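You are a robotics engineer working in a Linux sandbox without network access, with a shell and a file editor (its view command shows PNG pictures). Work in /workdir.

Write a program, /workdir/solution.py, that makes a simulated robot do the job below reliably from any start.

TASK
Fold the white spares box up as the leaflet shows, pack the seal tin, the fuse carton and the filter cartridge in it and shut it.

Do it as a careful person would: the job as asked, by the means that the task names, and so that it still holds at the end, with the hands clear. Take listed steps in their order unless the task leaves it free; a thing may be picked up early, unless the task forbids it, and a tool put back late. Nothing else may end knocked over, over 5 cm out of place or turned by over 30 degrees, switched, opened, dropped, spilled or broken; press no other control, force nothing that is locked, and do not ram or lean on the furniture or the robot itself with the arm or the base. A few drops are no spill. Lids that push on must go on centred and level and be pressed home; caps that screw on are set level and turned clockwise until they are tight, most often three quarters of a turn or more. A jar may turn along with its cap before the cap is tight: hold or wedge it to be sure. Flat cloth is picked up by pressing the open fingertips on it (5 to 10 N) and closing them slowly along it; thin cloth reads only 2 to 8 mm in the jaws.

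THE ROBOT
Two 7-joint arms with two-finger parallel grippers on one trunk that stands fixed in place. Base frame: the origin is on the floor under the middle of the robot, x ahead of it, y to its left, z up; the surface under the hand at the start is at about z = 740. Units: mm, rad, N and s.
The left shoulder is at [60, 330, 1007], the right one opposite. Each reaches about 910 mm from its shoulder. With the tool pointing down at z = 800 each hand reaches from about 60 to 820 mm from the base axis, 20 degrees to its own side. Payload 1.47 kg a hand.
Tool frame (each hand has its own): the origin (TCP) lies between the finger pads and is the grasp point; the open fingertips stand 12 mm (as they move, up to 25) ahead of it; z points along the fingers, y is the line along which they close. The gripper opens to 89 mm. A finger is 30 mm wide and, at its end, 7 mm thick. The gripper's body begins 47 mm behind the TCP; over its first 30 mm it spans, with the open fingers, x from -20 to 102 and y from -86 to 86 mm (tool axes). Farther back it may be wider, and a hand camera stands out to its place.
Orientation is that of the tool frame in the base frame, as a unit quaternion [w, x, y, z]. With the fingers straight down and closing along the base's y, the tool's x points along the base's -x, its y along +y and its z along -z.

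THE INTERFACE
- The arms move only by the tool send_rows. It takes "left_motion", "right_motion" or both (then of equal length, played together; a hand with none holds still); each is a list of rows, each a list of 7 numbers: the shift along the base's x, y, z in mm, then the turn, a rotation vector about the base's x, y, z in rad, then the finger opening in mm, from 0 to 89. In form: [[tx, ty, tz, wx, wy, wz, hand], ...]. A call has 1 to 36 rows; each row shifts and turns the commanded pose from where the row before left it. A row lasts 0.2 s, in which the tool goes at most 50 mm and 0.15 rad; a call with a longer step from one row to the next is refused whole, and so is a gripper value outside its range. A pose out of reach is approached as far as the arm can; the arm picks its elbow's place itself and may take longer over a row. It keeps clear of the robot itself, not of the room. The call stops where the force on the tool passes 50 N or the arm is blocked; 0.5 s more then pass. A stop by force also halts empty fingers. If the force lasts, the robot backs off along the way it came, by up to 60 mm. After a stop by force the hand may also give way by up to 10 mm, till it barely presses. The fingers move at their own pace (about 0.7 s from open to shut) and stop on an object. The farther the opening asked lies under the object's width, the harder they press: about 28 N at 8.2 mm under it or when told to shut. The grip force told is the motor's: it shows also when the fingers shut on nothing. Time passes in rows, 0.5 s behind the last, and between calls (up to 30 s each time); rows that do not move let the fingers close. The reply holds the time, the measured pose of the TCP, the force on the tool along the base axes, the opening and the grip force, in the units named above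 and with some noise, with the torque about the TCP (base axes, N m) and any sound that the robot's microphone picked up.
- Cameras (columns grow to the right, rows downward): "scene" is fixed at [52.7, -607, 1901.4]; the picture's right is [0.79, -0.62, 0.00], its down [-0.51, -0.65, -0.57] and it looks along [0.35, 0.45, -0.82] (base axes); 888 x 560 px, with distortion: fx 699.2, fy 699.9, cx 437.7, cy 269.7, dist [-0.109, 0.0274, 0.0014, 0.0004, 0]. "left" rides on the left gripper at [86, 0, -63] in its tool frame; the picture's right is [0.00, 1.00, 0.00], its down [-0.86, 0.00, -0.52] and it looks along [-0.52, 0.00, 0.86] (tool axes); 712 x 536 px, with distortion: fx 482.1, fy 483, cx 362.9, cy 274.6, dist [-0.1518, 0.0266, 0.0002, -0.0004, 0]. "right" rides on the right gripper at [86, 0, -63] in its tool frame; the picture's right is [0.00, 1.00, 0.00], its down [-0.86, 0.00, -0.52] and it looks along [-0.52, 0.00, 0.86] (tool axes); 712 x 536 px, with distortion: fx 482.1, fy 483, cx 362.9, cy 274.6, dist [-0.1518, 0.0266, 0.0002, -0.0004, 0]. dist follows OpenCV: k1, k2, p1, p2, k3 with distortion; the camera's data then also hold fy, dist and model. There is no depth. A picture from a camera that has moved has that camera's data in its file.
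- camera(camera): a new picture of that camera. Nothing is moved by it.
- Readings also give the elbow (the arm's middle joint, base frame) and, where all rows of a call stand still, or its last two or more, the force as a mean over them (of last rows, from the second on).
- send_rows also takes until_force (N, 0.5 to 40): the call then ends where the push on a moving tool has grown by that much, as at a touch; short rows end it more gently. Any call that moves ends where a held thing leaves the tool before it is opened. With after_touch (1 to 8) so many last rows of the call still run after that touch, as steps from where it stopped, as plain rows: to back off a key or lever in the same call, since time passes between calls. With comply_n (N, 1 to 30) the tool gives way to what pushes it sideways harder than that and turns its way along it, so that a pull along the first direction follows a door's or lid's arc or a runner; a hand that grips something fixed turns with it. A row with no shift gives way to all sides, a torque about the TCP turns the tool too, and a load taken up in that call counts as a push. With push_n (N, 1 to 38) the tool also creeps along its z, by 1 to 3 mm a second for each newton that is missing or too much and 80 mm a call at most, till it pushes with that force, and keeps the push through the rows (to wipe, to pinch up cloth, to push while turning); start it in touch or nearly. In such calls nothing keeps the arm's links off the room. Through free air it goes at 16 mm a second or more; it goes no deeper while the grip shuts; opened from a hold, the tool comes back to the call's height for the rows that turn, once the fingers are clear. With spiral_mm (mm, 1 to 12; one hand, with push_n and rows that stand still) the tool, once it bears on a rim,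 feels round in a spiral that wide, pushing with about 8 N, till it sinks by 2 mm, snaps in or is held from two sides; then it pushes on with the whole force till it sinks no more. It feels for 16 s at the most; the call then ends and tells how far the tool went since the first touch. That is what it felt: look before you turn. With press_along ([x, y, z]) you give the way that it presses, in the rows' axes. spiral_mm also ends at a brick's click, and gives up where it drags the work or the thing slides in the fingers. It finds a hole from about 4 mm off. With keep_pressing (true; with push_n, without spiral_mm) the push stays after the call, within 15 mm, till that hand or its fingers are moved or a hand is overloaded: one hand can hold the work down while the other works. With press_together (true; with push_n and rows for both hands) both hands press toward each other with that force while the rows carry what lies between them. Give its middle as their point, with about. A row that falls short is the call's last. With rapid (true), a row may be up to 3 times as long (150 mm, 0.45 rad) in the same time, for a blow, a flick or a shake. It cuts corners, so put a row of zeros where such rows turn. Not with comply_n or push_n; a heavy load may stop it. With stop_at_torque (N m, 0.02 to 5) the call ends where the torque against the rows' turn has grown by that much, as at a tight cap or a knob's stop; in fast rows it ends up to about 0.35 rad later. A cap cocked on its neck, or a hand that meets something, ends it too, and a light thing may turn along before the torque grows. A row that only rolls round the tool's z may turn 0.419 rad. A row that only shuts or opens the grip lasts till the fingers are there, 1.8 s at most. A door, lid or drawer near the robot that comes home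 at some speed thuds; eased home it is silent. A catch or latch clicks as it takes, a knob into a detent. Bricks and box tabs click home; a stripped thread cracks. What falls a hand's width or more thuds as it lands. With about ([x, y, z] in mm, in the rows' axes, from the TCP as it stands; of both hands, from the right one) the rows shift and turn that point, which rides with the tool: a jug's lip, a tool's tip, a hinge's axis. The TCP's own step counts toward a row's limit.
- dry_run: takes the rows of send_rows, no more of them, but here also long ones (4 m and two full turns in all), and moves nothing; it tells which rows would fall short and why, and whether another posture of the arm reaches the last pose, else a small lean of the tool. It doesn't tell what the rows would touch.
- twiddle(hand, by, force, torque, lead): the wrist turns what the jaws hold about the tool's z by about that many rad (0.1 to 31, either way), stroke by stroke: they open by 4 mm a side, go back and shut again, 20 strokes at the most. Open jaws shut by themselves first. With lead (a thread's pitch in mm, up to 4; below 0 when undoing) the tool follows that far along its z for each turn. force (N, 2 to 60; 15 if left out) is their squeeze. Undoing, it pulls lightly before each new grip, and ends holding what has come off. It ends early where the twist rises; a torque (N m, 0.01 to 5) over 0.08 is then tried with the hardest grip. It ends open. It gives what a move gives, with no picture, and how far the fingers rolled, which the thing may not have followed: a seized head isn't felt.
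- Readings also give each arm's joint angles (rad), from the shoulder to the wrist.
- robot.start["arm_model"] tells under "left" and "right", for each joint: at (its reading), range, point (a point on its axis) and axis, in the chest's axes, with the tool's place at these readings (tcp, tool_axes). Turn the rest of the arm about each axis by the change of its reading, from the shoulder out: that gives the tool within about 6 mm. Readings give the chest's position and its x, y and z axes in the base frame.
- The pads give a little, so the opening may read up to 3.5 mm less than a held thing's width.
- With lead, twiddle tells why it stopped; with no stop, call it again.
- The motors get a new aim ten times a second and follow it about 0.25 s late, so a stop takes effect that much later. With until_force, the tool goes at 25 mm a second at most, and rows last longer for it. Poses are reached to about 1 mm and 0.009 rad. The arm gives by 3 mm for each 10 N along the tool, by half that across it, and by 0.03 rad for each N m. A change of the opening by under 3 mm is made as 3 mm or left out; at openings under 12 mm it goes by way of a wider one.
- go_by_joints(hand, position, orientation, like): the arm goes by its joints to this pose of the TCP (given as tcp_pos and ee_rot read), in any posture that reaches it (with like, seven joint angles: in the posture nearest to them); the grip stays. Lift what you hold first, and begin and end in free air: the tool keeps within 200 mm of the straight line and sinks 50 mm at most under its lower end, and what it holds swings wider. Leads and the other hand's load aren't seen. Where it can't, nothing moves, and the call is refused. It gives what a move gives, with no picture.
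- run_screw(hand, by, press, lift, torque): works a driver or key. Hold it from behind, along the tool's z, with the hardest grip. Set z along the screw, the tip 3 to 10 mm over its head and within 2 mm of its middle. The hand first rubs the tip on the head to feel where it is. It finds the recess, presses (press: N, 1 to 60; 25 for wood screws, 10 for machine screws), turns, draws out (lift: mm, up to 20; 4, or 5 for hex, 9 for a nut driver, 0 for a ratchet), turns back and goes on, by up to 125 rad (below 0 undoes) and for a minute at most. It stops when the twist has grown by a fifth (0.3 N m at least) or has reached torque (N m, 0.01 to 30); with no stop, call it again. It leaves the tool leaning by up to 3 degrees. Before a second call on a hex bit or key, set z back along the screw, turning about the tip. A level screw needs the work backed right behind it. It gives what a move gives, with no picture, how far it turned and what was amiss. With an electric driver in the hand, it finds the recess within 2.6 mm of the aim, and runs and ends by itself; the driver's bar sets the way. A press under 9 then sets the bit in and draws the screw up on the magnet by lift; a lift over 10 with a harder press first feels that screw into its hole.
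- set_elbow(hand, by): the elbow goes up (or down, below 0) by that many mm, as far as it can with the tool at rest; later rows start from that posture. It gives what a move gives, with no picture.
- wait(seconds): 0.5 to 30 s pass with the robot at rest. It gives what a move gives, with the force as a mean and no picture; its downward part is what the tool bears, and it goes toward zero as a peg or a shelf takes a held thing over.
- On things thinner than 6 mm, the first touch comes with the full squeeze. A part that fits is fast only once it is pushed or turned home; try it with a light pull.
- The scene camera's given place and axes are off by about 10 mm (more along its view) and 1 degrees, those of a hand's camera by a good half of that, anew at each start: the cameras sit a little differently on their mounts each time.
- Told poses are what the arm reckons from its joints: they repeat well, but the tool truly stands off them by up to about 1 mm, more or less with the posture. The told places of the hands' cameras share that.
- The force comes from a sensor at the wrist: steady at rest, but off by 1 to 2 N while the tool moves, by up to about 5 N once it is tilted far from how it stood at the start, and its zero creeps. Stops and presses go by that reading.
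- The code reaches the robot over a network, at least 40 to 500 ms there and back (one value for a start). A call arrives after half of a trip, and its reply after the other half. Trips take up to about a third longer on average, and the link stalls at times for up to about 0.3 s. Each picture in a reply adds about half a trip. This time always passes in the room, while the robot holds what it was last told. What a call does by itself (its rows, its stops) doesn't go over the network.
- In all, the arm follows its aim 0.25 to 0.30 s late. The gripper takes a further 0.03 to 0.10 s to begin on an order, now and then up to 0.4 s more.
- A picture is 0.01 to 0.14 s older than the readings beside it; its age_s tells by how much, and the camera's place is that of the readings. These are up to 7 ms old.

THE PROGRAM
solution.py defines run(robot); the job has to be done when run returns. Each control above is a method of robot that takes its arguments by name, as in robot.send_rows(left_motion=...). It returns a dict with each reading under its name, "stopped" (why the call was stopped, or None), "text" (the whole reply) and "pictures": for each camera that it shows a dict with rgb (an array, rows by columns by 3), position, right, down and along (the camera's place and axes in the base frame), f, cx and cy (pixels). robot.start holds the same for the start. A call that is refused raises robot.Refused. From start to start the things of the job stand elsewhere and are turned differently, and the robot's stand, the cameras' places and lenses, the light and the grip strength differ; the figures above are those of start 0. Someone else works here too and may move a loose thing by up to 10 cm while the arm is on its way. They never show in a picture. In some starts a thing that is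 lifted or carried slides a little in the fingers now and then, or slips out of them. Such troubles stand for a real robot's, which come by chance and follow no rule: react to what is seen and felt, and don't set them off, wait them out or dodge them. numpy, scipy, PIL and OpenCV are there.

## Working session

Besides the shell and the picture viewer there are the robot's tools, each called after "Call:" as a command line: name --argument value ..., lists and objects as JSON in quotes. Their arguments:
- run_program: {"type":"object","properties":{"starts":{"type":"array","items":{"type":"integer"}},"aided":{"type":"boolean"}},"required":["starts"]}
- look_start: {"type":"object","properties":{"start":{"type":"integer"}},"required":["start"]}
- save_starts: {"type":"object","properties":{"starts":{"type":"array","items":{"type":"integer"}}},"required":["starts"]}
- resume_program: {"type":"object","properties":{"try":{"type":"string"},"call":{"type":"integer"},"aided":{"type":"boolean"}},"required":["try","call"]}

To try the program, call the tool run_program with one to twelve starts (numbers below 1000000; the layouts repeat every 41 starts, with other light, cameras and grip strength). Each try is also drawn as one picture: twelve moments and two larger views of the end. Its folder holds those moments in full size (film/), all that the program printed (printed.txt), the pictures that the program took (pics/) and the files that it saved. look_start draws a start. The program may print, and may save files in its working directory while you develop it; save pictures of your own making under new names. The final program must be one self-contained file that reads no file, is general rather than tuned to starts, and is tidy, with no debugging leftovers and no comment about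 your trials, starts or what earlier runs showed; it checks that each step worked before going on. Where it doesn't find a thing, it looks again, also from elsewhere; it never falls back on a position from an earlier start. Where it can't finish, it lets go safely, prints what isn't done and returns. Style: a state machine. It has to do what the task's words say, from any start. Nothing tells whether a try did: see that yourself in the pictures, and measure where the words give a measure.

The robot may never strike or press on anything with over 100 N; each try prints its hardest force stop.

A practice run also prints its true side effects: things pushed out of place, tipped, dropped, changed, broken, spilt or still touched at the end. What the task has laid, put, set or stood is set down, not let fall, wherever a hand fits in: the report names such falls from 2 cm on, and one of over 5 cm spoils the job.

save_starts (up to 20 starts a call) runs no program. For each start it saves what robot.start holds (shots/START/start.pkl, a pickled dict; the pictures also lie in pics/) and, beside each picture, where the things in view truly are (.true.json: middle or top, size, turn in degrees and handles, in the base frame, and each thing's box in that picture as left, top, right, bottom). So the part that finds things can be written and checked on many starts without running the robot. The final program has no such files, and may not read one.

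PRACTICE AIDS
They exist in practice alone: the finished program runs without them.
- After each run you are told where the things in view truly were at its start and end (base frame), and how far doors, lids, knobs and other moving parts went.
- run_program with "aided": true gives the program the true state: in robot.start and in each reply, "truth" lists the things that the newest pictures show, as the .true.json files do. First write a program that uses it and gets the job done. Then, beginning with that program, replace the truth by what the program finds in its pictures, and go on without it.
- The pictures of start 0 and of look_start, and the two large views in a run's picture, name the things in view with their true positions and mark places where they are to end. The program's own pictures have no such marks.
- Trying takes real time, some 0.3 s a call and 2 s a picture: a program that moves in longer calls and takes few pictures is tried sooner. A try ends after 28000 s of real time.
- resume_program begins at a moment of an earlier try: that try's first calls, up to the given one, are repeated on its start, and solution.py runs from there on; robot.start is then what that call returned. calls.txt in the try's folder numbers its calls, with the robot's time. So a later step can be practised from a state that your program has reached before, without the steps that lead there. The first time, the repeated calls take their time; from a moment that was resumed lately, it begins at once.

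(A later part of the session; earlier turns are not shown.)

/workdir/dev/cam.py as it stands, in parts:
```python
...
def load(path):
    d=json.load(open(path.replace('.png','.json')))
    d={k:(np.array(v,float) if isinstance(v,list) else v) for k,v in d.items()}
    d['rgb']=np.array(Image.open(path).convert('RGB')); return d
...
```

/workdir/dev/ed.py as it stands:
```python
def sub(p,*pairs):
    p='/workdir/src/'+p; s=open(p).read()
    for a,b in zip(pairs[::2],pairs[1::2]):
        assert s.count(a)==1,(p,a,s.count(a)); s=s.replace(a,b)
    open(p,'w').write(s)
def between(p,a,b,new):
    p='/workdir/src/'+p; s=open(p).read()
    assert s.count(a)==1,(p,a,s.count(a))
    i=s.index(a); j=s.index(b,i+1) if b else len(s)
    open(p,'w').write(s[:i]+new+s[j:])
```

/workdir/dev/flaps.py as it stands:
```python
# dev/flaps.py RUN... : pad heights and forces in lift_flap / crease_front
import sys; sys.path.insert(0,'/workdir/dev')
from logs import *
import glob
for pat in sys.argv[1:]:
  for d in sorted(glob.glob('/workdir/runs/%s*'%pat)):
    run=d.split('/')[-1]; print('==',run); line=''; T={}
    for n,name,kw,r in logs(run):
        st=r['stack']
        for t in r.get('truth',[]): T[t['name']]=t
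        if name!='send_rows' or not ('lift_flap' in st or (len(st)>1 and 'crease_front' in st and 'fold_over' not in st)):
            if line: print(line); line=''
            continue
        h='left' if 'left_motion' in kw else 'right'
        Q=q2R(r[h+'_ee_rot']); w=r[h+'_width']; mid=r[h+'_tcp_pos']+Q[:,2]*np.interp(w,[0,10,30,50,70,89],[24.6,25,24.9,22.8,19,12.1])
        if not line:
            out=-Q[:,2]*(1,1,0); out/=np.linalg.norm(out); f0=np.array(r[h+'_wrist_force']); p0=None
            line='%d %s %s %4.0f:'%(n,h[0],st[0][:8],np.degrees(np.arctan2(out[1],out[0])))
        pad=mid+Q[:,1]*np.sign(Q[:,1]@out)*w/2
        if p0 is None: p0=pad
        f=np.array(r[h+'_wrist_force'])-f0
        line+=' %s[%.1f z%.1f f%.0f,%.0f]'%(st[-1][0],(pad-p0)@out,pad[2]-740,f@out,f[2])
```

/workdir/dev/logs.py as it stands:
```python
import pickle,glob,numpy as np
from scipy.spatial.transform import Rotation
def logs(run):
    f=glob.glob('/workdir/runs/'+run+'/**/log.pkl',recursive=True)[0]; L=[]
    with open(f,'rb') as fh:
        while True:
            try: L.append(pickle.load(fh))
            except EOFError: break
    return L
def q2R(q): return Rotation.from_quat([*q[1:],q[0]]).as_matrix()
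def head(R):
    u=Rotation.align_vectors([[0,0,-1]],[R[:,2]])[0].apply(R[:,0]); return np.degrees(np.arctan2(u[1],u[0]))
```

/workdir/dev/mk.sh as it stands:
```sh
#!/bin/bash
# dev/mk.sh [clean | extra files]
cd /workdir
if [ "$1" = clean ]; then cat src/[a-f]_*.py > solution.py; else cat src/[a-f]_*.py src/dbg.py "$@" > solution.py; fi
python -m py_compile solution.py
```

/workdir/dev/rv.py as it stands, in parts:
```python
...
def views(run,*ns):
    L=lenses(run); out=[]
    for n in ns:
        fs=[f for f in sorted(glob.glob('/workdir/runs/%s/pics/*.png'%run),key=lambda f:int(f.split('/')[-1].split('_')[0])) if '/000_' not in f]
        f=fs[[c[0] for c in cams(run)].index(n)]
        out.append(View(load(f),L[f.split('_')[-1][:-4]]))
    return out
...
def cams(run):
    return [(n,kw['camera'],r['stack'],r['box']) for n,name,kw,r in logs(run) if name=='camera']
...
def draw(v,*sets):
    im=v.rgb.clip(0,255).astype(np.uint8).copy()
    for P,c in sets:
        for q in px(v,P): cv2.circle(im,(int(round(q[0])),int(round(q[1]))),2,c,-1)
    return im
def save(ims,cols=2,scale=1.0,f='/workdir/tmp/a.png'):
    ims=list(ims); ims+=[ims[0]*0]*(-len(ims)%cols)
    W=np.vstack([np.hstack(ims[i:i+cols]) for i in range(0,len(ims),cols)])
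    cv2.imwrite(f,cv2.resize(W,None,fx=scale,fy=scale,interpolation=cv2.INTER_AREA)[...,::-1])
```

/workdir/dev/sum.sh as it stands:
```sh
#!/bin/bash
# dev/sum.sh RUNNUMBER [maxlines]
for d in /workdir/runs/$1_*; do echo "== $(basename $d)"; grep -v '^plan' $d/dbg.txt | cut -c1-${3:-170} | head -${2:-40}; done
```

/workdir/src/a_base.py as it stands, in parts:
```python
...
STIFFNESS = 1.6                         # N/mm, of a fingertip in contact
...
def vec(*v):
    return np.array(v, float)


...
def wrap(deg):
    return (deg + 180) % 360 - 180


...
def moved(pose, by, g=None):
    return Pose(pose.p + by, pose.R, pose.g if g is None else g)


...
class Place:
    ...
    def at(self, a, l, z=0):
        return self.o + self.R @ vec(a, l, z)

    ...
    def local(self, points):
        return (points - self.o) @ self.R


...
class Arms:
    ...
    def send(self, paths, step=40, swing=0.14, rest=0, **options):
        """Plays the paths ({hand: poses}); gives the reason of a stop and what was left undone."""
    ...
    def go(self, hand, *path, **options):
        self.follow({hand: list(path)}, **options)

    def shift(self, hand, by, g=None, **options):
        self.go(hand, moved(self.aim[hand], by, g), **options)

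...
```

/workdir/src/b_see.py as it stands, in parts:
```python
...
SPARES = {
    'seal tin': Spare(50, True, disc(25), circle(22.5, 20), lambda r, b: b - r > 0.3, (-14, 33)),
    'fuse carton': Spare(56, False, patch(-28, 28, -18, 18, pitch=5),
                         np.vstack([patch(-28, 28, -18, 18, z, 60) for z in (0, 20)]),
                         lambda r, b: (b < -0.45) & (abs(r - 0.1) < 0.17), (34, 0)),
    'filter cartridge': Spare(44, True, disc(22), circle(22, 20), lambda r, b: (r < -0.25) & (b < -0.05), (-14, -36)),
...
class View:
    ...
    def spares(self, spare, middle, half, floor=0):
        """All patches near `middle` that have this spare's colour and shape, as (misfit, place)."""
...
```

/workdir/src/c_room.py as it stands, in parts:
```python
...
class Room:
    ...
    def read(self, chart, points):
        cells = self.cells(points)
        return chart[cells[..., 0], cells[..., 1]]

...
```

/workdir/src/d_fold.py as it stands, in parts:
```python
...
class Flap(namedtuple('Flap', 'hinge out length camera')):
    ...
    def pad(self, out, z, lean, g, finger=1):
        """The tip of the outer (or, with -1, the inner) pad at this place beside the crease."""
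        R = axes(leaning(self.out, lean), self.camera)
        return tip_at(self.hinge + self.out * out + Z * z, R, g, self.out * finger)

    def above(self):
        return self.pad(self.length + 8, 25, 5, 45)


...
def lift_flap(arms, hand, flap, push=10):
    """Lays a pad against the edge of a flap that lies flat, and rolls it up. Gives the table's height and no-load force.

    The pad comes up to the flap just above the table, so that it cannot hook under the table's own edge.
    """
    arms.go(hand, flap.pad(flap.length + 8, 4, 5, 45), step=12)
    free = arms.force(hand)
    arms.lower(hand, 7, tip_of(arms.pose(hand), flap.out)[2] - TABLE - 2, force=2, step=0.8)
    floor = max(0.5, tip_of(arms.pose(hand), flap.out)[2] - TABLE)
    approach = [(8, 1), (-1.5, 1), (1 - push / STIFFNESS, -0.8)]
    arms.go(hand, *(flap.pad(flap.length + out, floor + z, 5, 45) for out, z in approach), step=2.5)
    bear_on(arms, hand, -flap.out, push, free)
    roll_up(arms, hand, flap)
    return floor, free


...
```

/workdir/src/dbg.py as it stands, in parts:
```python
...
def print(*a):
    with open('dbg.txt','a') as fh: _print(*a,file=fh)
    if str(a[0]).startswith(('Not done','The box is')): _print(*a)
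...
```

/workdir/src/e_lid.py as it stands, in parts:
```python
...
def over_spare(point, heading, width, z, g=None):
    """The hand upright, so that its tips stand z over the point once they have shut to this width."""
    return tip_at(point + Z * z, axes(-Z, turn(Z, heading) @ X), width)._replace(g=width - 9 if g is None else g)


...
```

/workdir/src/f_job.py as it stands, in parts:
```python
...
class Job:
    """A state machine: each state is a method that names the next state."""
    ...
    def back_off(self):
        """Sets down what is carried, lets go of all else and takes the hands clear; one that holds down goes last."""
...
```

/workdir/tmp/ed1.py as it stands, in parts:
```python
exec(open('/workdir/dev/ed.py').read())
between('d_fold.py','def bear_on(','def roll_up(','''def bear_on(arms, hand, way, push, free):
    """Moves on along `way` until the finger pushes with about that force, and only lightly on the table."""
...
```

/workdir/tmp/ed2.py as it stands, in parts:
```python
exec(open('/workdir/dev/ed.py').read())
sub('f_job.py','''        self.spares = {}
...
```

Call:
resume_program --try "063_start1" --call 109 --aided true

```text
start 1: the program ran to its end; ended at 340 s after 78 calls; force stops 0; side effects: none; picture: runs/064_start1/film.png
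truly, at the start (base frame, mm): white spares box middle [456.0, 159.0, 741.0], turned -104.0 degrees; seal tin middle [355.0, -111.0, 750.0], turned -165.0 degrees; white spares box inside top [457.0, 158.0, 743.0], turned -104.0 degrees; fuse carton middle [629.0, -131.0, 750.0], turned 78.0 degrees; filter cartridge middle [553.0, -98.0, 750.0], turned -35.0 degrees; white spares box front wall middle [366.0, 181.0, 741.0], turned to -0.0 degrees (shut 90.0, open 0.0); white spares box wall top middle [338.0, 188.0, 741.0], turned to -0.0 degrees (shut 90.0, open 0.0); white spares box left front ear middle [392.0, 285.0, 741.0], turned to -0.0 degrees (shut 90.0, open 0.0); white spares box left side middle [482.0, 262.0, 741.0], turned to -0.0 degrees (shut 90.0, open 0.0); white spares box inner wall middle [310.0, 195.0, 741.0], turned to -0.0 degrees (shut 90.0, open 0.0); white spares box right front ear middle [340.0, 77.0, 741.0], turned to -0.0 degrees (shut 90.0, open 0.0); white spares box back wall middle [545.0, 136.0, 741.0], turned to -0.0 degrees (shut 90.0, open 0.0); white spares box right side middle [429.0, 55.0, 741.0], turned to -0.0 degrees (shut 90.0, open 0.0); white spares box left back ear middle [571.0, 240.0, 741.0], turned to 0.0 degrees (shut 90.0, open 0.0); white spares box right back ear middle [518.0, 32.0, 741.0], turned to 0.0 degrees (shut 90.0, open 0.0); white spares box right lid wing middle [609.0, 21.0, 741.0], turned to 0.0 degrees (shut 90.0, open 0.0)
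truly, at the end (base frame, mm): white spares box middle [476.0, 143.0, 741.0], turned -92.0 degrees; seal tin middle [355.0, -111.0, 750.0], turned -165.0 degrees; white spares box inside top [478.0, 143.0, 743.0], turned -92.0 degrees; fuse carton middle [629.0, -131.0, 750.0], turned 78.0 degrees; filter cartridge middle [553.0, -98.0, 750.0], turned -35.0 degrees; knurled piston nut middle [542.0, 563.0, 872.0], turned -90.0 degrees; follower plate middle [542.0, 563.0, 858.0], turned 90.0 degrees; new seal middle [542.0, 563.0, 847.0], turned 90.0 degrees; guide ring middle [542.0, 563.0, 834.0], turned 90.0 degrees; grease tub middle [282.0, -470.0, 764.0], turned -90.0 degrees; new seal middle [542.0, 563.0, 820.0], turned 90.0 degrees; worn seal middle [472.0, 438.0, 745.0], turned 90.0 degrees; care caddy middle [462.0, -595.0, 750.0], turned -90.0 degrees; oil bottle middle [282.0, -618.0, 785.0], turned -90.0 degrees; white spares box left front ear middle [411.0, 204.0, 773.0], turned to 80.6 degrees (shut 90.0, open 0.0); white spares box left side middle [480.0, 230.0, 767.0], turned to 77.5 degrees (shut 90.0, open 0.0)
truly, parts that move: white spares box front wall turns from 90 (shut) to 0 (open) degrees: -0 at the start, -0 to -0 on the way, 0 at the end; white spares box wall top turns from 90 (shut) to 0 (open) degrees: -0 at the start, -0 to -0 on the way, -0 at the end; white spares box left front ear turns from 90 (shut) to 0 (open) degrees: -0 at the start, -22.9 to 154.4 on the way, 80.6 at the end; white spares box left side turns from 90 (shut) to 0 (open) degrees: -0 at the start, -0 to 145.4 on the way, 77.5 at the end; white spares box inner wall turns from 90 (shut) to 0 (open) degrees: -0 at the start, -0 to -0 on the way, 0 at the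 end; white spares box right front ear turns from 90 (shut) to 0 (open) degrees: -0 at the start, -22.7 to 154.4 on the way, 80.8 at the end; white spares box back wall turns from 90 (shut) to 0 (open) degrees: -0 at the start, -0 to 0.2 on the way, 0 at the end; white spares box right side turns from 90 (shut) to 0 (open) degrees: -0 at the start, -0.1 to 145.4 on the way, 77.2 at the end
Not done: folding the box, packing the spares, shutting the lid.
```

```bash
cd /workdir; dev/sum.sh 064; python dev/flaps.py 064_start1; python dev/log.py 064_start1 1 22 | cut -c1-200; python - <<'E'
import pickle
print(pickle.load(open('/workdir/runs/064_start1/room.pkl','rb'))[1])
E
```

```text
== 064_start1
raise_front #13 t234  LBE=80 LFE=81 LS=78 RBE=82 RFE=81 RS=77 @478,142,-2
Trouble in raise_front: the finger found no edge to bear on
inspect_tray #24 t251 err 2,0,-0.0 @477,143,-2
raise_front #38 t274  @478,142,-2
Trouble in raise_front: the finger found no edge to bear on
inspect_tray #49 t293 err 1,0,-0.0 @477,143,-2
raise_front #62 t313  @478,142,-2
Trouble in raise_front: the finger found no edge to bear on
inspect_tray #73 t332 err 2,1,-0.1 @476,143,-2
Giving up at raise_front.
Not done: folding the box, packing the spares, shutting the lid.
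== 064_start1
7 r raise_fr  179: l[0.0 z4.0 f0,0] l[0.1 z-1.3 f-0,-0] l[-11.4 z2.8 f3,4] s[-14.5 z2.8 f2,4] s[-17.8 z2.9 f3,4] s[-20.9 z2.9 f3,5] s[-24.0 z2.9 f3,5]
32 r raise_fr  174: l[0.0 z4.0 f0,0] l[0.6 z-1.4 f-0,0] l[-9.4 z2.9 f3,5] s[-11.9 z2.9 f3,4] s[-15.8 z2.8 f3,5] s[-18.9 z2.5 f3,5] s[-22.6 z2.9 f3,4]
56 r raise_fr  178: l[0.0 z3.4 f0,0] l[-0.3 z-1.4 f-0,0] l[-10.0 z3.0 f3,5] s[-13.3 z3.0 f3,4] s[-15.6 z2.9 f4,6] s[-18.4 z3.0 f3,5] s[-22.2 z2.7 f3,5]
1 t219 raise_front.travel |l 32,-1,24 f=1,-0,1 w0.0 |r -157,0,27 f=-0,0,0 w45.4   | LBE=80 LFE=81 LS=78 RBE=82 RFE=81 RS=77 @477,142,-2 tin@355,-111,10 cart@629,-131,10 cart@553,-98,10
4 t221 hold.shift |l 33,-0,11 f=1,-0,1 w0.0   | 
5 t222 hold.press |l 34,-1,3 f=-6,4,27 w0.0   | @478,142,-2
6 t223 hold.press |l 34,-1,3 f=1,-0,25 w0.0   | 
7 t224 crease_front.lift_flap |r -157,0,6 f=-0,0,0 w45.4   | 
8 t227 lift_flap.lower |r -157,-0,1 f=0,0,0 w45.4 STOP  | 
9 t229 crease_front.lift_flap |r -145,1,5 f=-3,-1,5 w46.1   | 
10 t230 bear_on.shift |r -142,1,5 f=-3,1,4 w46.1   | 
11 t232 bear_on.shift |r -139,1,5 f=-3,0,5 w46.1   | 
12 t233 bear_on.shift |r -135,1,5 f=-3,1,5 w46.1   | 
13 t234 bear_on.shift |r -132,1,5 f=-4,0,6 w46.1   | 
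14 t236 let_go.shift |r -131,-0,72 f=-0,0,0 w45.4   | 
15 t237 let_go.release |l 32,-1,14 f=1,0,1 w0.0   | @477,143,-2
16 t238 let_go.shift |l 32,-0,76 f=1,0,1 w0.0   | 
17 t243 back_off.travel |l -111,272,358 f=-0,0,0 w88.9 |r -84,-567,359 f=-0,1,1 w88.9   | 
18 t244 back_off.settle |l -112,273,359 f=-1,0,0 w88.9   | 
19 t246 back_off.settle |r -83,-566,359 f=-0,1,1 w88.9   | 
20 t249 look.travel |l -84,94,340 f=-2,0,-0 w88.9 |r -77,-96,340 f=0,1,1 w88.9   | 
21 t250 look.settle |l -84,93,340 f=-1,0,-0 w88.9   | 
22 t251 look.settle |r -77,-95,340 f=0,1,1 w88.9   | 
308.0
```

```bash
cd /workdir; cat > tmp/ed3.py <<'E'
exec(open('/workdir/dev/ed.py').read())
sub('d_fold.py','''    approach = [(8, 1), (-1.5, 1), (1 - push / STIFFNESS, -0.8)]
    arms.go(hand, *(flap.pad(flap.length + out, floor + z, 5, 45) for out, z in approach), step=2.5)
''','''    arms.send({hand: [flap.pad(flap.length + out, floor + 0.6, 5, 45) for out in (8, -2.5)]}, step=0.9, until_force=2)
    down = moved(arms.aim[hand], -Z * 1.7)
    arms.go(hand, down, moved(down, -flap.out * push / STIFFNESS), step=2)
''')
E
python tmp/ed3.py; cat > tmp/e.py <<'E'
def _stop(self): return 'done'
Job.roll_front=_stop
E
X="tmp/e.py" python dev/res.py 063_start1 109 raise_front
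```

```text
(no output)
```

Call:
resume_program --try "063_start1" --call 109 --aided true

```text
start 1: the program ran to its end; ended at 275 s after 34 calls; force stops 0; side effects: none; picture: runs/065_start1/film.png
truly, at the start (base frame, mm): white spares box middle [456.0, 159.0, 741.0], turned -104.0 degrees; seal tin middle [355.0, -111.0, 750.0], turned -165.0 degrees; white spares box inside top [457.0, 158.0, 743.0], turned -104.0 degrees; fuse carton middle [629.0, -131.0, 750.0], turned 78.0 degrees; filter cartridge middle [553.0, -98.0, 750.0], turned -35.0 degrees; white spares box front wall middle [366.0, 181.0, 741.0], turned to -0.0 degrees (shut 90.0, open 0.0); white spares box wall top middle [338.0, 188.0, 741.0], turned to -0.0 degrees (shut 90.0, open 0.0); white spares box left front ear middle [392.0, 285.0, 741.0], turned to -0.0 degrees (shut 90.0, open 0.0); white spares box left side middle [482.0, 262.0, 741.0], turned to -0.0 degrees (shut 90.0, open 0.0); white spares box inner wall middle [310.0, 195.0, 741.0], turned to -0.0 degrees (shut 90.0, open 0.0); white spares box right front ear middle [340.0, 77.0, 741.0], turned to -0.0 degrees (shut 90.0, open 0.0); white spares box back wall middle [545.0, 136.0, 741.0], turned to -0.0 degrees (shut 90.0, open 0.0); white spares box right side middle [429.0, 55.0, 741.0], turned to -0.0 degrees (shut 90.0, open 0.0); white spares box left back ear middle [571.0, 240.0, 741.0], turned to 0.0 degrees (shut 90.0, open 0.0); white spares box right back ear middle [518.0, 32.0, 741.0], turned to 0.0 degrees (shut 90.0, open 0.0); white spares box right lid wing middle [609.0, 21.0, 741.0], turned to 0.0 degrees (shut 90.0, open 0.0)
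truly, at the end (base frame, mm): white spares box middle [477.0, 143.0, 741.0], turned -92.0 degrees; seal tin middle [355.0, -111.0, 750.0], turned -165.0 degrees; white spares box inside top [478.0, 143.0, 743.0], turned -92.0 degrees; fuse carton middle [629.0, -131.0, 750.0], turned 78.0 degrees; filter cartridge middle [553.0, -98.0, 750.0], turned -35.0 degrees; knurled piston nut middle [542.0, 563.0, 872.0], turned -90.0 degrees; follower plate middle [542.0, 563.0, 858.0], turned 90.0 degrees; new seal middle [542.0, 563.0, 847.0], turned 90.0 degrees; guide ring middle [542.0, 563.0, 834.0], turned 90.0 degrees; grease tub middle [282.0, -470.0, 764.0], turned -90.0 degrees; new seal middle [542.0, 563.0, 820.0], turned 90.0 degrees; worn seal middle [472.0, 438.0, 745.0], turned 90.0 degrees; care caddy middle [462.0, -595.0, 750.0], turned -90.0 degrees; oil bottle middle [282.0, -618.0, 785.0], turned -90.0 degrees; white spares box left front ear middle [411.0, 205.0, 773.0], turned to 80.8 degrees (shut 90.0, open 0.0); white spares box left side middle [480.0, 231.0, 766.0], turned to 75.7 degrees (shut 90.0, open 0.0)
truly, parts that move: white spares box front wall turns from 90 (shut) to 0 (open) degrees: -0 at the start, -0.1 to 86.7 on the way, 40.4 at the end; white spares box wall top turns from 90 (shut) to 0 (open) degrees: -0 at the start, -0 to 78.1 on the way, 35.2 at the end; white spares box left front ear turns from 90 (shut) to 0 (open) degrees: -0 at the start, -0 to 92 on the way, 80.8 at the end; white spares box left side turns from 90 (shut) to 0 (open) degrees: -0 at the start, -0 to 77.5 on the way, 75.7 at the end; white spares box inner wall turns from 90 (shut) to 0 (open) degrees: -0 at the start, -0 to 24.6 on the way, 9.9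 at the end; white spares box right front ear turns from 90 (shut) to 0 (open) degrees: -0 at the start, -0 to 92.1 on the way, 80.9 at the end; white spares box back wall turns from 90 (shut) to 0 (open) degrees: -0 at the start, -0 to 0.2 on the way, 0 at the end; white spares box right side turns from 90 (shut) to 0 (open) degrees: -0 at the start, -0 to 77.3 on the way, 75.5 at the end
Not done: folding the box, packing the spares, shutting the lid.
```

```bash
cd /workdir; python dev/flaps.py 065_start1; python dev/log.py 065_start1 7 22 | cut -c1-200; cat > tmp/e.py <<'E'
def _stop(self): return 'done'
Job.raise_lid=_stop
E
X="tmp/e.py" python dev/res.py 063_start9 284 inspect_lid
```

```text
== 065_start1
7 r raise_fr  176: l[0.0 z3.7 f0,0] l[0.3 z-1.2 f-1,0] l[-4.6 z1.1 f-0,-0] l[-5.1 z-0.1 f5,3] s[-5.3 z-0.1 f8,2] r[-22.1 z39.1 f9,5]
15 r raise_fr  180: c[0.0 z6.3 f0,0] c[1.6 z1.9 f1,2] s[-7.3 z1.1 f1,2] s[-7.7 z0.9 f5,2] s[-7.5 z1.0 f7,2] r[-25.2 z37.8 f6,4]
23 r raise_fr  178: c[0.0 z100.8 f0,0]
7 t224 crease_front.lift_flap |r -156,-1,6 f=-1,0,0 w45.4   | 
8 t227 lift_flap.lower |r -157,-0,1 f=-0,0,0 w45.4 STOP  | 
9 t230 crease_front.lift_flap |r -152,-1,3 f=-0,0,0 w45.4 STOP  | 
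10 t231 crease_front.lift_flap |r -151,0,2 f=-6,-1,4 w46.4   | 
11 t232 bear_on.shift |r -150,0,2 f=-8,-1,3 w46.8   | 
12 t235 lift_flap.roll_up |r -134,1,46 f=-9,-2,6 w47.2   | IW=25 WT=23
13 t237 crease_front.fold_over |r -154,-0,7 f=-0,0,1 w45.4   | IW=7 WT=6 @479,142,-2
14 t241 crease_front.fold_over |r -95,1,45 f=-4,0,2 w29.9   | FW=10 IW=23 WT=78
15 t243 raise_front.crease_front |r -96,-0,9 f=-2,0,1 w65.2   | FW=2 IW=15 WT=58
16 t244 raise_front.crease_front |r -98,-0,5 f=-3,1,3 w65.5   | IW=16 WT=59
17 t245 crease_front.shift |r -89,0,4 f=-3,1,3 w65.5   | IW=18 WT=67
18 t247 bear_on.shift |r -88,0,4 f=-7,-0,3 w66.2   | WT=68
19 t248 bear_on.shift |r -88,0,4 f=-9,-1,3 w67.3   | IW=17 WT=69
20 t250 crease_front.roll_up |r -71,-0,47 f=-8,-1,4 w67.0   | FW=46 IW=10 WT=43
21 t253 crease_front.fold_over |r -99,-0,11 f=-1,0,2 w65.2   | FW=17 IW=11 WT=41
22 t256 crease_front.fold_over |r -39,0,57 f=-3,0,1 w65.5   | FW=87 IW=10 LFE=92 LS=76 RFE=92 RS=76 WT=35
```

```bash
cd /workdir; grep -n "inspect_lid\|crease\|turn_tray" runs/063_start9/dbg.txt | head; cat > tmp/e.py <<'E'
def _stop(self): return 'done'
Job.inspect_lid=_stop
E
X="tmp/e.py" python dev/res.py 063_start9 284 crease "job.todo=[1,-1,0]"
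```

```text
30:turn_tray #267 t555  FW=90 IW=94 WT=85 @482,-49,90
31:inspect_lid #272 t561 err 0,2,0.2 
32:turn_tray #279 t576  IW=96 WT=83 @481,-49,90
33:inspect_lid #284 t581 err 1,2,0.5 
34:crease #316 t657  LF=48 RBE=80 RLW=90 @482,-49,90
35:inspect_lid #323 t667 err 1,2,1.0 
36:crease #338 t702  
37:inspect_lid #345 t715 err 1,3,1.0 @482,-50,90
38:crease #360 t750  @483,-49,90
39:inspect_lid #367 t762 err 0,2,0.9 
```

Call:
resume_program --try "063_start9" --call 284 --aided true

```text
start 9: the program ran to its end; ended at 618 s after 23 calls; force stops 0; side effects: none; picture: runs/066_start9/film.png
truly, at the start (base frame, mm): white spares box middle [577.0, -41.0, 741.0], turned -44.0 degrees; seal tin middle [455.0, -256.0, 750.0], turned -28.0 degrees; white spares box inside top [578.0, -40.0, 743.0], turned -44.0 degrees; fuse carton middle [724.0, -211.0, 750.0], turned -118.0 degrees; filter cartridge middle [690.0, -294.0, 750.0], turned 34.0 degrees; white spares box left front ear middle [436.0, -32.0, 741.0], turned to -0.0 degrees (shut 90.0, open 0.0); white spares box left side middle [500.0, 34.0, 741.0], turned to -0.0 degrees (shut 90.0, open 0.0); white spares box inner wall middle [472.0, -148.0, 741.0], turned to -0.0 degrees (shut 90.0, open 0.0); white spares box left back ear middle [565.0, 99.0, 741.0], turned to 0.0 degrees (shut 90.0, open 0.0); white spares box wall top middle [492.0, -128.0, 741.0], turned to -0.0 degrees (shut 90.0, open 0.0); white spares box front wall middle [512.0, -107.0, 741.0], turned to -0.0 degrees (shut 90.0, open 0.0); white spares box right front ear middle [589.0, -182.0, 741.0], turned to -0.0 degrees (shut 90.0, open 0.0); worn seal middle [522.0, 288.0, 745.0], turned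 90.0 degrees; white spares box left lid wing middle [636.0, 156.0, 741.0], turned to 0.0 degrees (shut 90.0, open 0.0); white spares box back wall middle [642.0, 25.0, 741.0], turned to -0.0 degrees (shut 90.0, open 0.0); knurled piston nut middle [592.0, 413.0, 872.0], turned -90.0 degrees
truly, at the end (base frame, mm): white spares box middle [529.0, 84.0, 742.0], turned -89.0 degrees; seal tin middle [467.0, -64.0, 750.0], turned -44.0 degrees; white spares box inside top [530.0, 84.0, 743.0], turned -89.0 degrees; fuse carton middle [724.0, -211.0, 750.0], turned -118.0 degrees; filter cartridge middle [690.0, -294.0, 750.0], turned 34.0 degrees; knurled piston nut middle [592.0, 413.0, 872.0], turned -90.0 degrees; follower plate middle [592.0, 413.0, 858.0], turned 90.0 degrees; new seal middle [592.0, 413.0, 847.0], turned 90.0 degrees; guide ring middle [592.0, 413.0, 834.0], turned 90.0 degrees; new seal middle [592.0, 413.0, 820.0], turned 90.0 degrees; grease tub middle [332.0, -620.0, 764.0], turned -90.0 degrees; worn seal middle [522.0, 288.0, 745.0], turned 90.0 degrees; scrap tray middle [592.0, 553.0, 754.0], turned -90.0 degrees
truly, parts that move: white spares box left front ear turns from 90 (shut) to 0 (open) degrees: -0 at the start, -21.4 to 154.5 on the way, 89.6 at the end; white spares box left side turns from 90 (shut) to 0 (open) degrees: -0 at the start, -0.1 to 144.9 on the way, 88.9 at the end; white spares box inner wall turns from 90 (shut) to 0 (open) degrees: -0 at the start, -0 to 109.9 on the way, 95 at the end; white spares box left back ear turns from 90 (shut) to 0 (open) degrees: 0 at the start, -21.4 to 153.7 on the way, 80.8 at the end; white spares box wall top turns from 90 (shut) to 0 (open) degrees: -0 at the start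, -0 to 97.6 on the way, 84.1 at the end; white spares box front wall turns from 90 (shut) to 0 (open) degrees: -0 at the start, -0.1 to 90.5 on the way, 89.5 at the end; white spares box right front ear turns from 90 (shut) to 0 (open) degrees: -0 at the start, -25.6 to 155.1 on the way, 89.6 at the end; white spares box left lid wing turns from 90 (shut) to 0 (open) degrees: 0 at the start, 0 to 0.1 on the way, 0.1 at the end
Not done: shutting the lid.
```

```bash
cd /workdir; grep -n "inspect_lid\|crease\|turn_tray\|pack\|inspect_tray" runs/063_start5/dbg.txt | head -30; X="tmp/e.py" python dev/res.py 063_start5 231 crease "job.todo=[1,-1,0]"
```

```text
4:inspect_tray #30 t58 err -0,-0,0.2 
7:inspect_tray #45 t83 err -0,0,0.1 
10:inspect_tray #86 t160 err 0,2,0.4 @470,101,-3
12:inspect_tray #126 t246 err 0,1,0.2 @471,102,-2
14:inspect_tray #156 t303 err -0,2,-0.1 FW=39 @472,102,-2
17:inspect_tray #180 t353 err -0,1,-0.4 
18:pack #193 t378  
19:pack #206 t399  
20:pack #218 t421  
21:pack #218 t421  
22:turn_tray #225 t438  IW=87 WT=92 @454,-8,91
23:inspect_lid #230 t444 err -1,1,-0.3 
24:crease #260 t513  LF=48 RLW=90 @455,-8,91
25:inspect_lid #267 t525 err -1,1,0.1 
26:crease #279 t552  @456,-8,91
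27:inspect_lid #286 t561 err -0,1,-0.1 @455,-8,91
28:crease #299 t590  LBE=81 LLW=89 @456,-8,90
29:inspect_lid #306 t599 err -1,1,0.1 @456,-9,90
34:The box is folded, packed and shut.
```

```bash
cd /workdir; X="tmp/e.py" python dev/res.py 063_start5 230 crease "job.todo=[1,-1,0]"
```

```text
(no output)
```

Call:
resume_program --try "063_start5" --call 230 --aided true

```text
start 5: the program ran to its end; ended at 539 s after 43 calls; force stops 0; side effects: none; picture: runs/067_start5/film.png
truly, at the start (base frame, mm): white spares box middle [455.0, 99.0, 741.0], turned -98.0 degrees; seal tin middle [652.0, -258.0, 750.0], turned 94.0 degrees; white spares box inside top [457.0, 99.0, 743.0], turned -98.0 degrees; fuse carton middle [421.0, -93.0, 750.0], turned 115.0 degrees; filter cartridge middle [389.0, -227.0, 750.0], turned 43.0 degrees; white spares box left side middle [470.0, 205.0, 741.0], turned to -0.0 degrees (shut 90.0, open 0.0); white spares box left front ear middle [378.0, 217.0, 741.0], turned to -0.0 degrees (shut 90.0, open 0.0); white spares box left back ear middle [561.0, 193.0, 741.0], turned to 0.0 degrees (shut 90.0, open 0.0); white spares box front wall middle [364.0, 111.0, 741.0], turned to -0.0 degrees (shut 90.0, open 0.0); white spares box back wall middle [547.0, 87.0, 741.0], turned to -0.0 degrees (shut 90.0, open 0.0); white spares box wall top middle [335.0, 115.0, 741.0], turned to -0.0 degrees (shut 90.0, open 0.0); worn seal middle [472.0, 338.0, 745.0], turned 90.0 degrees; white spares box inner wall middle [307.0, 119.0, 741.0], turned to -0.0 degrees (shut 90.0, open 0.0); worn seal middle [562.0, 338.0, 745.0], turned 90.0 degrees; white spares box right side middle [441.0, -7.0, 741.0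], turned to -0.0 degrees (shut 90.0, open 0.0); white spares box left lid wing middle [649.0, 169.0, 741.0], turned to 0.0 degrees (shut 90.0, open 0.0)
truly, at the end (base frame, mm): white spares box middle [456.0, -8.0, 741.0], turned 0.0 degrees; seal tin middle [420.0, -21.0, 753.0], turned -83.0 degrees; white spares box inside top [456.0, -7.0, 743.0], turned 0.0 degrees; fuse carton middle [453.0, 26.0, 753.0], turned -179.0 degrees; filter cartridge middle [490.0, -22.0, 753.0], turned 132.0 degrees; knurled piston nut middle [542.0, 463.0, 872.0], turned -90.0 degrees; follower plate middle [542.0, 463.0, 858.0], turned 90.0 degrees; new seal middle [542.0, 463.0, 847.0], turned 90.0 degrees; guide ring middle [542.0, 463.0, 834.0], turned 90.0 degrees; new seal middle [542.0, 463.0, 820.0], turned 90.0 degrees; worn seal middle [472.0, 338.0, 745.0], turned 90.0 degrees; grease tub middle [282.0, -570.0, 764.0], turned -90.0 degrees; white spares box lid flap middle [454.0, 246.0, 757.0], turned to 48.5 degrees (shut 90.0, open 0.0); worn seal middle [562.0, 338.0, 745.0], turned 90.0 degrees; white spares box left lid wing middle [377.0, 173.0, 760.0], turned to 89.3 degrees (shut 90.0, open 0.0); care caddy middle [462.0, -695.0, 750.0], turned -90.0 degrees
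truly, parts that move: white spares box left side turns from 90 (shut) to 0 (open) degrees: -0 at the start, -0 to 146 on the way, 91.2 at the end; white spares box left front ear turns from 90 (shut) to 0 (open) degrees: -0 at the start, -24.4 to 156.4 on the way, 89.6 at the end; white spares box left back ear turns from 90 (shut) to 0 (open) degrees: 0 at the start, -24.4 to 155.3 on the way, 81.5 at the end; white spares box front wall turns from 90 (shut) to 0 (open) degrees: -0 at the start, -0.1 to 90.5 on the way, 89.5 at the end; white spares box back wall turns from 90 (shut) to 0 (open) degrees: -0 at the start, -0.4 to 0.5 on the way, -0 at the end; white spares box wall top turns from 90 (shut) to 0 (open) degrees: -0 at the start, -0.1 to 94 on the way, 91.9 at the end; white spares box inner wall turns from 90 (shut) to 0 (open) degrees: -0 at the start, -0 to 109.8 on the way, 87.3 at the end; white spares box right side turns from 90 (shut) to 0 (open) degrees: -0 at the start, -0 to 145 on the way, 89.5 at the end
Not done: shutting the lid.
```

```bash
cd /workdir; python dev/flaps.py 067_start5; python dev/log.py 067_start5 4 14 | cut -c1-200;  python dev/log.py 063_start2 180 218 | cut -c1-200
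```

```text
== 067_start5
6 l crease -178: l[0.0 z4.8 f0,0] l[-0.4 z0.8 f-0,-0] l[-9.4 z0.8 f1,0] l[-9.4 z0.1 f12,16] s[-10.0 z0.6 f7,1] s[-10.3 z0.3 f10,4] r[-23.2 z27.8 f11,4]
18 l crease    4: l[0.0 z3.9 f0,0] l[0.1 z0.7 f0,0] l[-0.2 z1.5 f1,0] l[-1.5 z1.2 f8,0] s[-1.5 z1.2 f9,0] r[-18.4 z33.9 f6,2]
29 l crease   93: l[0.0 z4.0 f0,0] l[0.2 z0.6 f-1,1] l[-3.1 z1.3 f1,-0] l[-3.1 z0.4 f9,4] r[-17.0 z31.2 f9,6]
4 t453 hold.press |r 136,0,9 f=1,2,23 w58.8   | 
5 t454 hold.press |r 136,1,9 f=-1,2,26 w59.2   | 
6 t455 stand_up.lift_flap |l 191,105,7 f=0,-0,0 w45.2   | 
7 t457 lift_flap.lower |l 190,105,3 f=1,-0,0 w45.2 STOP  | 
8 t461 stand_up.lift_flap |l 191,96,3 f=1,1,0 w45.2 STOP  | 
9 t463 stand_up.lift_flap |l 190,94,2 f=3,12,16 w49.3   | 
10 t464 bear_on.shift |l 191,94,2 f=-1,7,1 w47.3   | @455,-7,90 cart@452,27,13 cart@489,-21,13
11 t465 bear_on.shift |l 191,93,2 f=1,10,4 w47.9   | 
12 t468 lift_flap.roll_up |l 191,81,35 f=2,11,4 w47.9   | LLW=40 tin@420,-20,13 cart@453,27,13
13 t470 stand_up.fold_over |l 190,103,7 f=0,0,0 w45.2   | LLW=15
14 t474 stand_up.fold_over |l 190,43,29 f=-0,3,1 w13.9   | LLW=134 @456,-8,90 cart@453,26,13
180 t341 take.travel |l -6,222,357 f=-1,0,-0 w88.7 |r 35,-288,79 f=-0,0,0 w72.8   | 
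183 t344 pack.take |r 34,-289,31 f=-1,0,0 w61.9   | 
184 t345 take.lower |r 35,-289,10 f=-1,0,1 w61.9   | 
185 t348 take.shift |r 35,-288,8 f=-0,-0,3 w49.6   | 
186 t352 pack.carry |r -13,32,72 f=1,-0,0 w49.6   | tin@434,192,74
188 t353 set_down.carry |r -14,33,36 f=-0,0,0 w49.6   | tin@433,192,37
189 t356 set_down.lower |r -13,33,11 f=-0,0,1 w49.6 STOP  | tin@434,193,13
190 t358 set_down.shift |r -14,32,12 f=-0,0,1 w56.8   | 
191 t360 pack.set_down |r -14,32,100 f=-0,0,0 w88.7   | 
194 t364 take.travel |l -6,221,358 f=-0,0,-0 w88.7 |r -7,-211,81 f=-0,0,0 w78.9   | 
196 t365 pack.take |r -8,-211,29 f=-0,0,0 w68.0   | 
197 t367 take.lower |r -8,-211,10 f=-1,1,0 w68.0   | 
198 t368 take.shift |r -8,-211,7 f=-0,-0,1 w56.1   | cart@431,-51,10
199 t373 pack.carry |r 35,-0,71 f=-0,1,0 w56.1   | cart@480,158,74
201 t374 set_down.carry |r 34,-0,35 f=-0,0,0 w56.1   | cart@479,158,38
202 t377 set_down.lower |r 34,0,10 f=-0,0,1 w56.1 STOP  | cart@479,159,13
203 t379 set_down.shift |r 34,0,12 f=-1,0,1 w63.2   | 
204 t380 pack.set_down |r 34,-0,99 f=-0,0,0 w88.7   | 
207 t384 take.travel |l -7,221,357 f=-1,0,-0 w88.7 |r 122,-324,78 f=-1,0,1 w68.0   | 
209 t386 pack.take |r 125,-328,29 f=-0,0,1 w56.1   | 
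210 t387 take.lower |r 125,-329,9 f=-1,0,1 w56.1   | 
211 t389 take.shift |r 125,-329,7 f=-1,0,1 w43.9   | 
212 t393 pack.carry |r -14,-36,71 f=-0,0,0 w43.9   | cart@429,125,74
214 t395 set_down.carry |r -14,-35,35 f=-0,0,0 w43.9   | cart@429,125,38
215 t398 set_down.lower |r -14,-35,10 f=-0,0,1 w43.9 STOP  | cart@429,125,13
216 t399 set_down.shift |r -15,-35,11 f=-0,-0,1 w50.7   | 
217 t401 pack.set_down |r -14,-36,100 f=-1,0,0 w88.7   | 
```

```bash
cd /workdir; cat > tmp/ed4.py <<'E'
exec(open('/workdir/dev/ed.py').read())
sub('d_fold.py','return self.pad(self.length + 8, 25, 5, 45)','return self.pad(self.length + 10, 25, 5, 45)',
 'flap.pad(flap.length + 8, 4, 5, 45)','flap.pad(flap.length + 10, 4, 5, 45)','for out in (8, -2.5)]}','for out in (10, -4)]}')
E
python tmp/ed4.py; cat > tmp/drop.py <<'E'
def where(name):
    t=TRUTH.get(name); b=JOB.box
    p=b.local(vec(*t['centre'])); e=b.local(JOB.spares[name].o)
    return '%s true %.0f,%.0f,%.0f yaw %.0f tilt %s | est %.0f,%.0f deg %.0f'%(name,*p,wrap(t['yaw']-b.deg),t.get('tilt'),*e[:2],wrap(JOB.spares[name].deg-b.deg))
_carry=Job.carry
def carry(self,*st):
    hand,name,_,_,hang=self.carried
    if len(st)==4 and DROPS and DROPS[0][0]==name:
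        _,a,l=DROPS.pop(0); w=SPARES[name].width; b=self.box; h=b.deg
        _carry(self,*st[:3],(b.at(a,l-72),h,64))
        P=lambda l,g: over_spare(b.at(a,l),h,w,64+hang,g)
        path=[P(l-48,w-9),P(l-24,w-9),P(l,w-9),P(l+20,w+10),P(l+40,w+10),P(l+55,w+10)]
        self.arms.send({hand:path},step=25); self.arms.shift(hand,0*Z,w-9,rest=2)
        st=[(b.at(a,l+55),h,64)]
    _carry(self,*st)
Job.carry=carry
_packed=Job.packed
Job.packed=lambda self,name: _packed(self,name) and not (DROPS and DROPS[0][0]==name and name not in self.fallen)
for _n in ('pack','inspect_tray'):
    def _w(self,f=getattr(Job,_n)):
        try: return f(self)
        finally:
            for n in SPARES:
                if n in TRUTH and (n in self.fallen or n in _was): print('     ',where(n),self.fallen.get(n))
            _was[:]=self.fallen
    setattr(Job,_n,_w)
_was=[]
Job.STATES['pack']=(40,'inspect_tray')
Job.turn_tray=lambda self:'done'
def _run(self,state):
    troubles=0
    while state!='done' and troubles<len(ALL)+5:
        try: state=getattr(self,state)()
        except (Trouble,self.robot.Refused) as e:
            print('Trouble',e); troubles+=1; self.back_off(); state='inspect_tray'
Job.run=_run
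E
cat > tmp/e.py <<'E'
DROPS=[('seal tin',0,-95),('seal tin',0,-80),('fuse carton',10,-95),('fuse carton',10,-82),('filter cartridge',0,-90),('filter cartridge',0,-105)]; ALL=list(DROPS)
E
X="tmp/drop.py tmp/e.py" python dev/res.py 063_start2 179 pack
```

```text
(no output)
```

Call:
resume_program --try "063_start2" --call 179 --aided true

```text
start 2: the program ran to its end; ended at 796 s after 249 calls; force stops 0; side effects: sp filter was dropped, not set down; filter cartridge was let fall 17 cm into its place; picture: runs/068_start2/film.png
truly, at the start (base frame, mm): white spares box middle [550.0, 147.0, 741.0], turned -99.0 degrees; seal tin middle [473.0, -130.0, 750.0], turned -126.0 degrees; white spares box inside top [551.0, 147.0, 743.0], turned -99.0 degrees; fuse carton middle [432.0, -51.0, 750.0], turned -22.0 degrees; filter cartridge middle [560.0, -172.0, 750.0], turned -38.0 degrees; white spares box front wall middle [459.0, 161.0, 741.0], turned to -0.0 degrees (shut 90.0, open 0.0); white spares box wall top middle [430.0, 165.0, 741.0], turned to -0.0 degrees (shut 90.0, open 0.0); white spares box inner wall middle [402.0, 170.0, 741.0], turned to -0.0 degrees (shut 90.0, open 0.0); white spares box right front ear middle [442.0, 55.0, 741.0], turned to -0.0 degrees (shut 90.0, open 0.0); white spares box left front ear middle [475.0, 267.0, 741.0], turned to -0.0 degrees (shut 90.0, open 0.0); white spares box right side middle [534.0, 41.0, 741.0], turned to -0.0 degrees (shut 90.0, open 0.0); white spares box left side middle [566.0, 253.0, 741.0], turned to -0.0 degrees (shut 90.0, open 0.0); white spares box back wall middle [641.0, 133.0, 741.0], turned to -0.0 degrees (shut 90.0, open 0.0); white spares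 box right back ear middle [624.0, 27.0, 741.0], turned to 0.0 degrees (shut 90.0, open 0.0); white spares box left back ear middle [657.0, 239.0, 741.0], turned to 0.0 degrees (shut 90.0, open 0.0); worn seal middle [422.0, 388.0, 745.0], turned 90.0 degrees
truly, at the end (base frame, mm): white spares box middle [448.0, 169.0, 741.0], turned -93.0 degrees; white spares box inside top [449.0, 169.0, 743.0], turned -93.0 degrees; fuse carton middle [432.0, -51.0, 750.0], turned -22.0 degrees; filter cartridge middle [433.0, 199.0, 753.0], turned -81.0 degrees; knurled piston nut middle [492.0, 513.0, 872.0], turned -90.0 degrees; follower plate middle [492.0, 513.0, 858.0], turned 90.0 degrees; new seal middle [492.0, 513.0, 847.0], turned 90.0 degrees; guide ring middle [492.0, 513.0, 834.0], turned 90.0 degrees; new seal middle [492.0, 513.0, 820.0], turned 90.0 degrees; worn seal middle [422.0, 388.0, 745.0], turned 90.0 degrees; grease tub middle [232.0, -520.0, 764.0], turned -90.0 degrees; white spares box left side middle [452.0, 251.0, 767.0], turned to 89.2 degrees (shut 90.0, open 0.0); worn seal middle [512.0, 388.0, 745.0], turned 90.0 degrees; white spares box wall top middle [384.0, 173.0, 793.0], turned to 88.7 degrees (shut 90.0, open 0.0); care caddy middle [412.0, -645.0, 750.0], turned -90.0 degrees; white spares box front wall middle [381.0, 173.0, 767.0], turned to 89.4 degrees (shut 90.0, open 0.0)
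truly, parts that move: white spares box front wall turns from 90 (shut) to 0 (open) degrees: -0 at the start, -0.1 to 90.5 on the way, 89.4 at the end; white spares box wall top turns from 90 (shut) to 0 (open) degrees: -0 at the start, -0 to 97.5 on the way, 88.7 at the end; white spares box inner wall turns from 90 (shut) to 0 (open) degrees: -0 at the start, -0 to 109.2 on the way, 90.5 at the end; white spares box right front ear turns from 90 (shut) to 0 (open) degrees: -0 at the start, -20.6 to 155.7 on the way, 89.6 at the end; white spares box left front ear turns from 90 (shut) to 0 (open) degrees: -0 at the start, -27.7 to 153.6 on the way, 89.6 at the end; white spares box right side turns from 90 (shut) to 0 (open) degrees: -0 at the start, -0.1 to 144.6 on the way, 89.5 at the end; white spares box left side turns from 90 (shut) to 0 (open) degrees: -0 at the start, -0 to 146.9 on the way, 89.2 at the end; white spares box back wall turns from 90 (shut) to 0 (open) degrees: -0 at the start, -0.3 to 0.4 on the way, 0 at the end
```

```bash
cd /workdir; cut -c1-170 runs/068_start2/dbg.txt
```

```text
pack #10 t355  FW=89 IW=90 LBE=82 LFE=90 LS=89 RBE=81 RFE=90 RS=89 WT=89 @444,160,-2
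      seal tin true 0,-97,25 yaw 171 tilt 98 | est 0,-40 deg 2 2
Trouble the seal tin slipped out of the fingers
inspect_tray #20 t370 err 1,-1,0.4 
      seal tin true 0,-96,25 yaw 171 tilt 98 | est 0,-39 deg 2 2
pack #25 t379  
      seal tin true 0,-96,25 yaw 171 tilt 98 | est 121,-329 deg 2 2
pack #32 t395  
      seal tin true 0,-96,25 yaw 171 tilt 98 | est 0,-153 deg 2 2
Trouble the seal tin slipped out of the fingers
inspect_tray #43 t411 err 1,-1,0.4 
      seal tin true 1,-96,25 yaw 171 tilt 98 | est 0,-153 deg 2 2
pack #50 t426  
      seal tin true 1,-96,25 yaw 171 tilt 98 | est -13,33 deg 2 2
Trouble the seal tin slipped out of the fingers
   heard #53 thud ['back_off', 'travel']
inspect_tray #60 t441 err 1,-1,0.4 
      seal tin true 1,-96,25 yaw 171 tilt 98 | est -13,33 deg 2 2
pack #67 t454  
      seal tin true 1,-96,25 yaw 171 tilt 98 | est 1,-104 deg 2 2
pack #78 t473  
      seal tin true -21,34,47 yaw -101 tilt 98 | est 1,-104 deg 2 1
Trouble the seal tin came down on something
inspect_tray #93 t504 err 1,0,-0.2 RS=90 @448,169,-3
      seal tin true -2,-134,10 yaw 110 tilt 180 | est 1,-114 deg 3 None
pack #106 t532  
Trouble not to be seen: seal tin
inspect_tray #116 t546 err 1,0,-0.2 
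pack #129 t575  
Trouble not to be seen: seal tin
inspect_tray #139 t589 err 1,0,-0.2 
pack #152 t617  
Trouble not to be seen: seal tin
inspect_tray #162 t631 err 1,0,-0.2 
pack #175 t660  
Trouble not to be seen: seal tin
inspect_tray #185 t674 err 1,0,-0.2 
pack #198 t702  
Trouble not to be seen: seal tin
inspect_tray #208 t717 err 1,0,-0.2 
pack #221 t745  
Trouble not to be seen: seal tin
inspect_tray #231 t759 err 1,-0,-0.2 
pack #244 t787  
Trouble not to be seen: seal tin
```

```bash
cd /workdir; cat > tmp/t1.py <<'E'
exec(open('/workdir/dev/rv.py').read())
run='068_start2'; print([(c[0],c[1],c[2][-2:]) for c in cams(run)][:26])
ns=[c[0] for c in cams(run)]
sel=[n for n in ns if 17<=n<=23][:3]+[n for n in ns if 92<=n<=96][:3]
save([draw(v) for v in views(run,*sel)],3,0.75); print(sel)
E
python tmp/t1.py
```

```text
[(2, 'right', ['revisit', 'view']), (3, 'left', ['revisit', 'view']), (19, 'left', ['look', 'view']), (20, 'right', ['look', 'view']), (22, 'right', ['revisit', 'view']), (23, 'left', ['revisit', 'view']), (25, 'right', ['search', 'view']), (27, 'right', ['revisit', 'view']), (28, 'left', ['revisit', 'view']), (42, 'left', ['look', 'view']), (43, 'right', ['look', 'view']), (45, 'right', ['revisit', 'view']), (46, 'left', ['revisit', 'view']), (59, 'left', ['look', 'view']), (60, 'right', ['look', 'view']), (62, 'right', ['revisit', 'view']), (63, 'left', ['revisit', 'view']), (65, 'right', ['search', 'view']), (67, 'right', ['search', 'view']), (69, 'right', ['revisit', 'view']), (70, 'left', ['revisit', 'view']), (75, 'left', ['<genexpr>', 'view']), (92, 'left', ['look', 'view']), (93, 'right', ['look', 'view']), (95, 'right', ['revisit', 'view']), (96, 'left', ['revisit', 'view'])]
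[19, 20, 22, 92, 93, 95]
```

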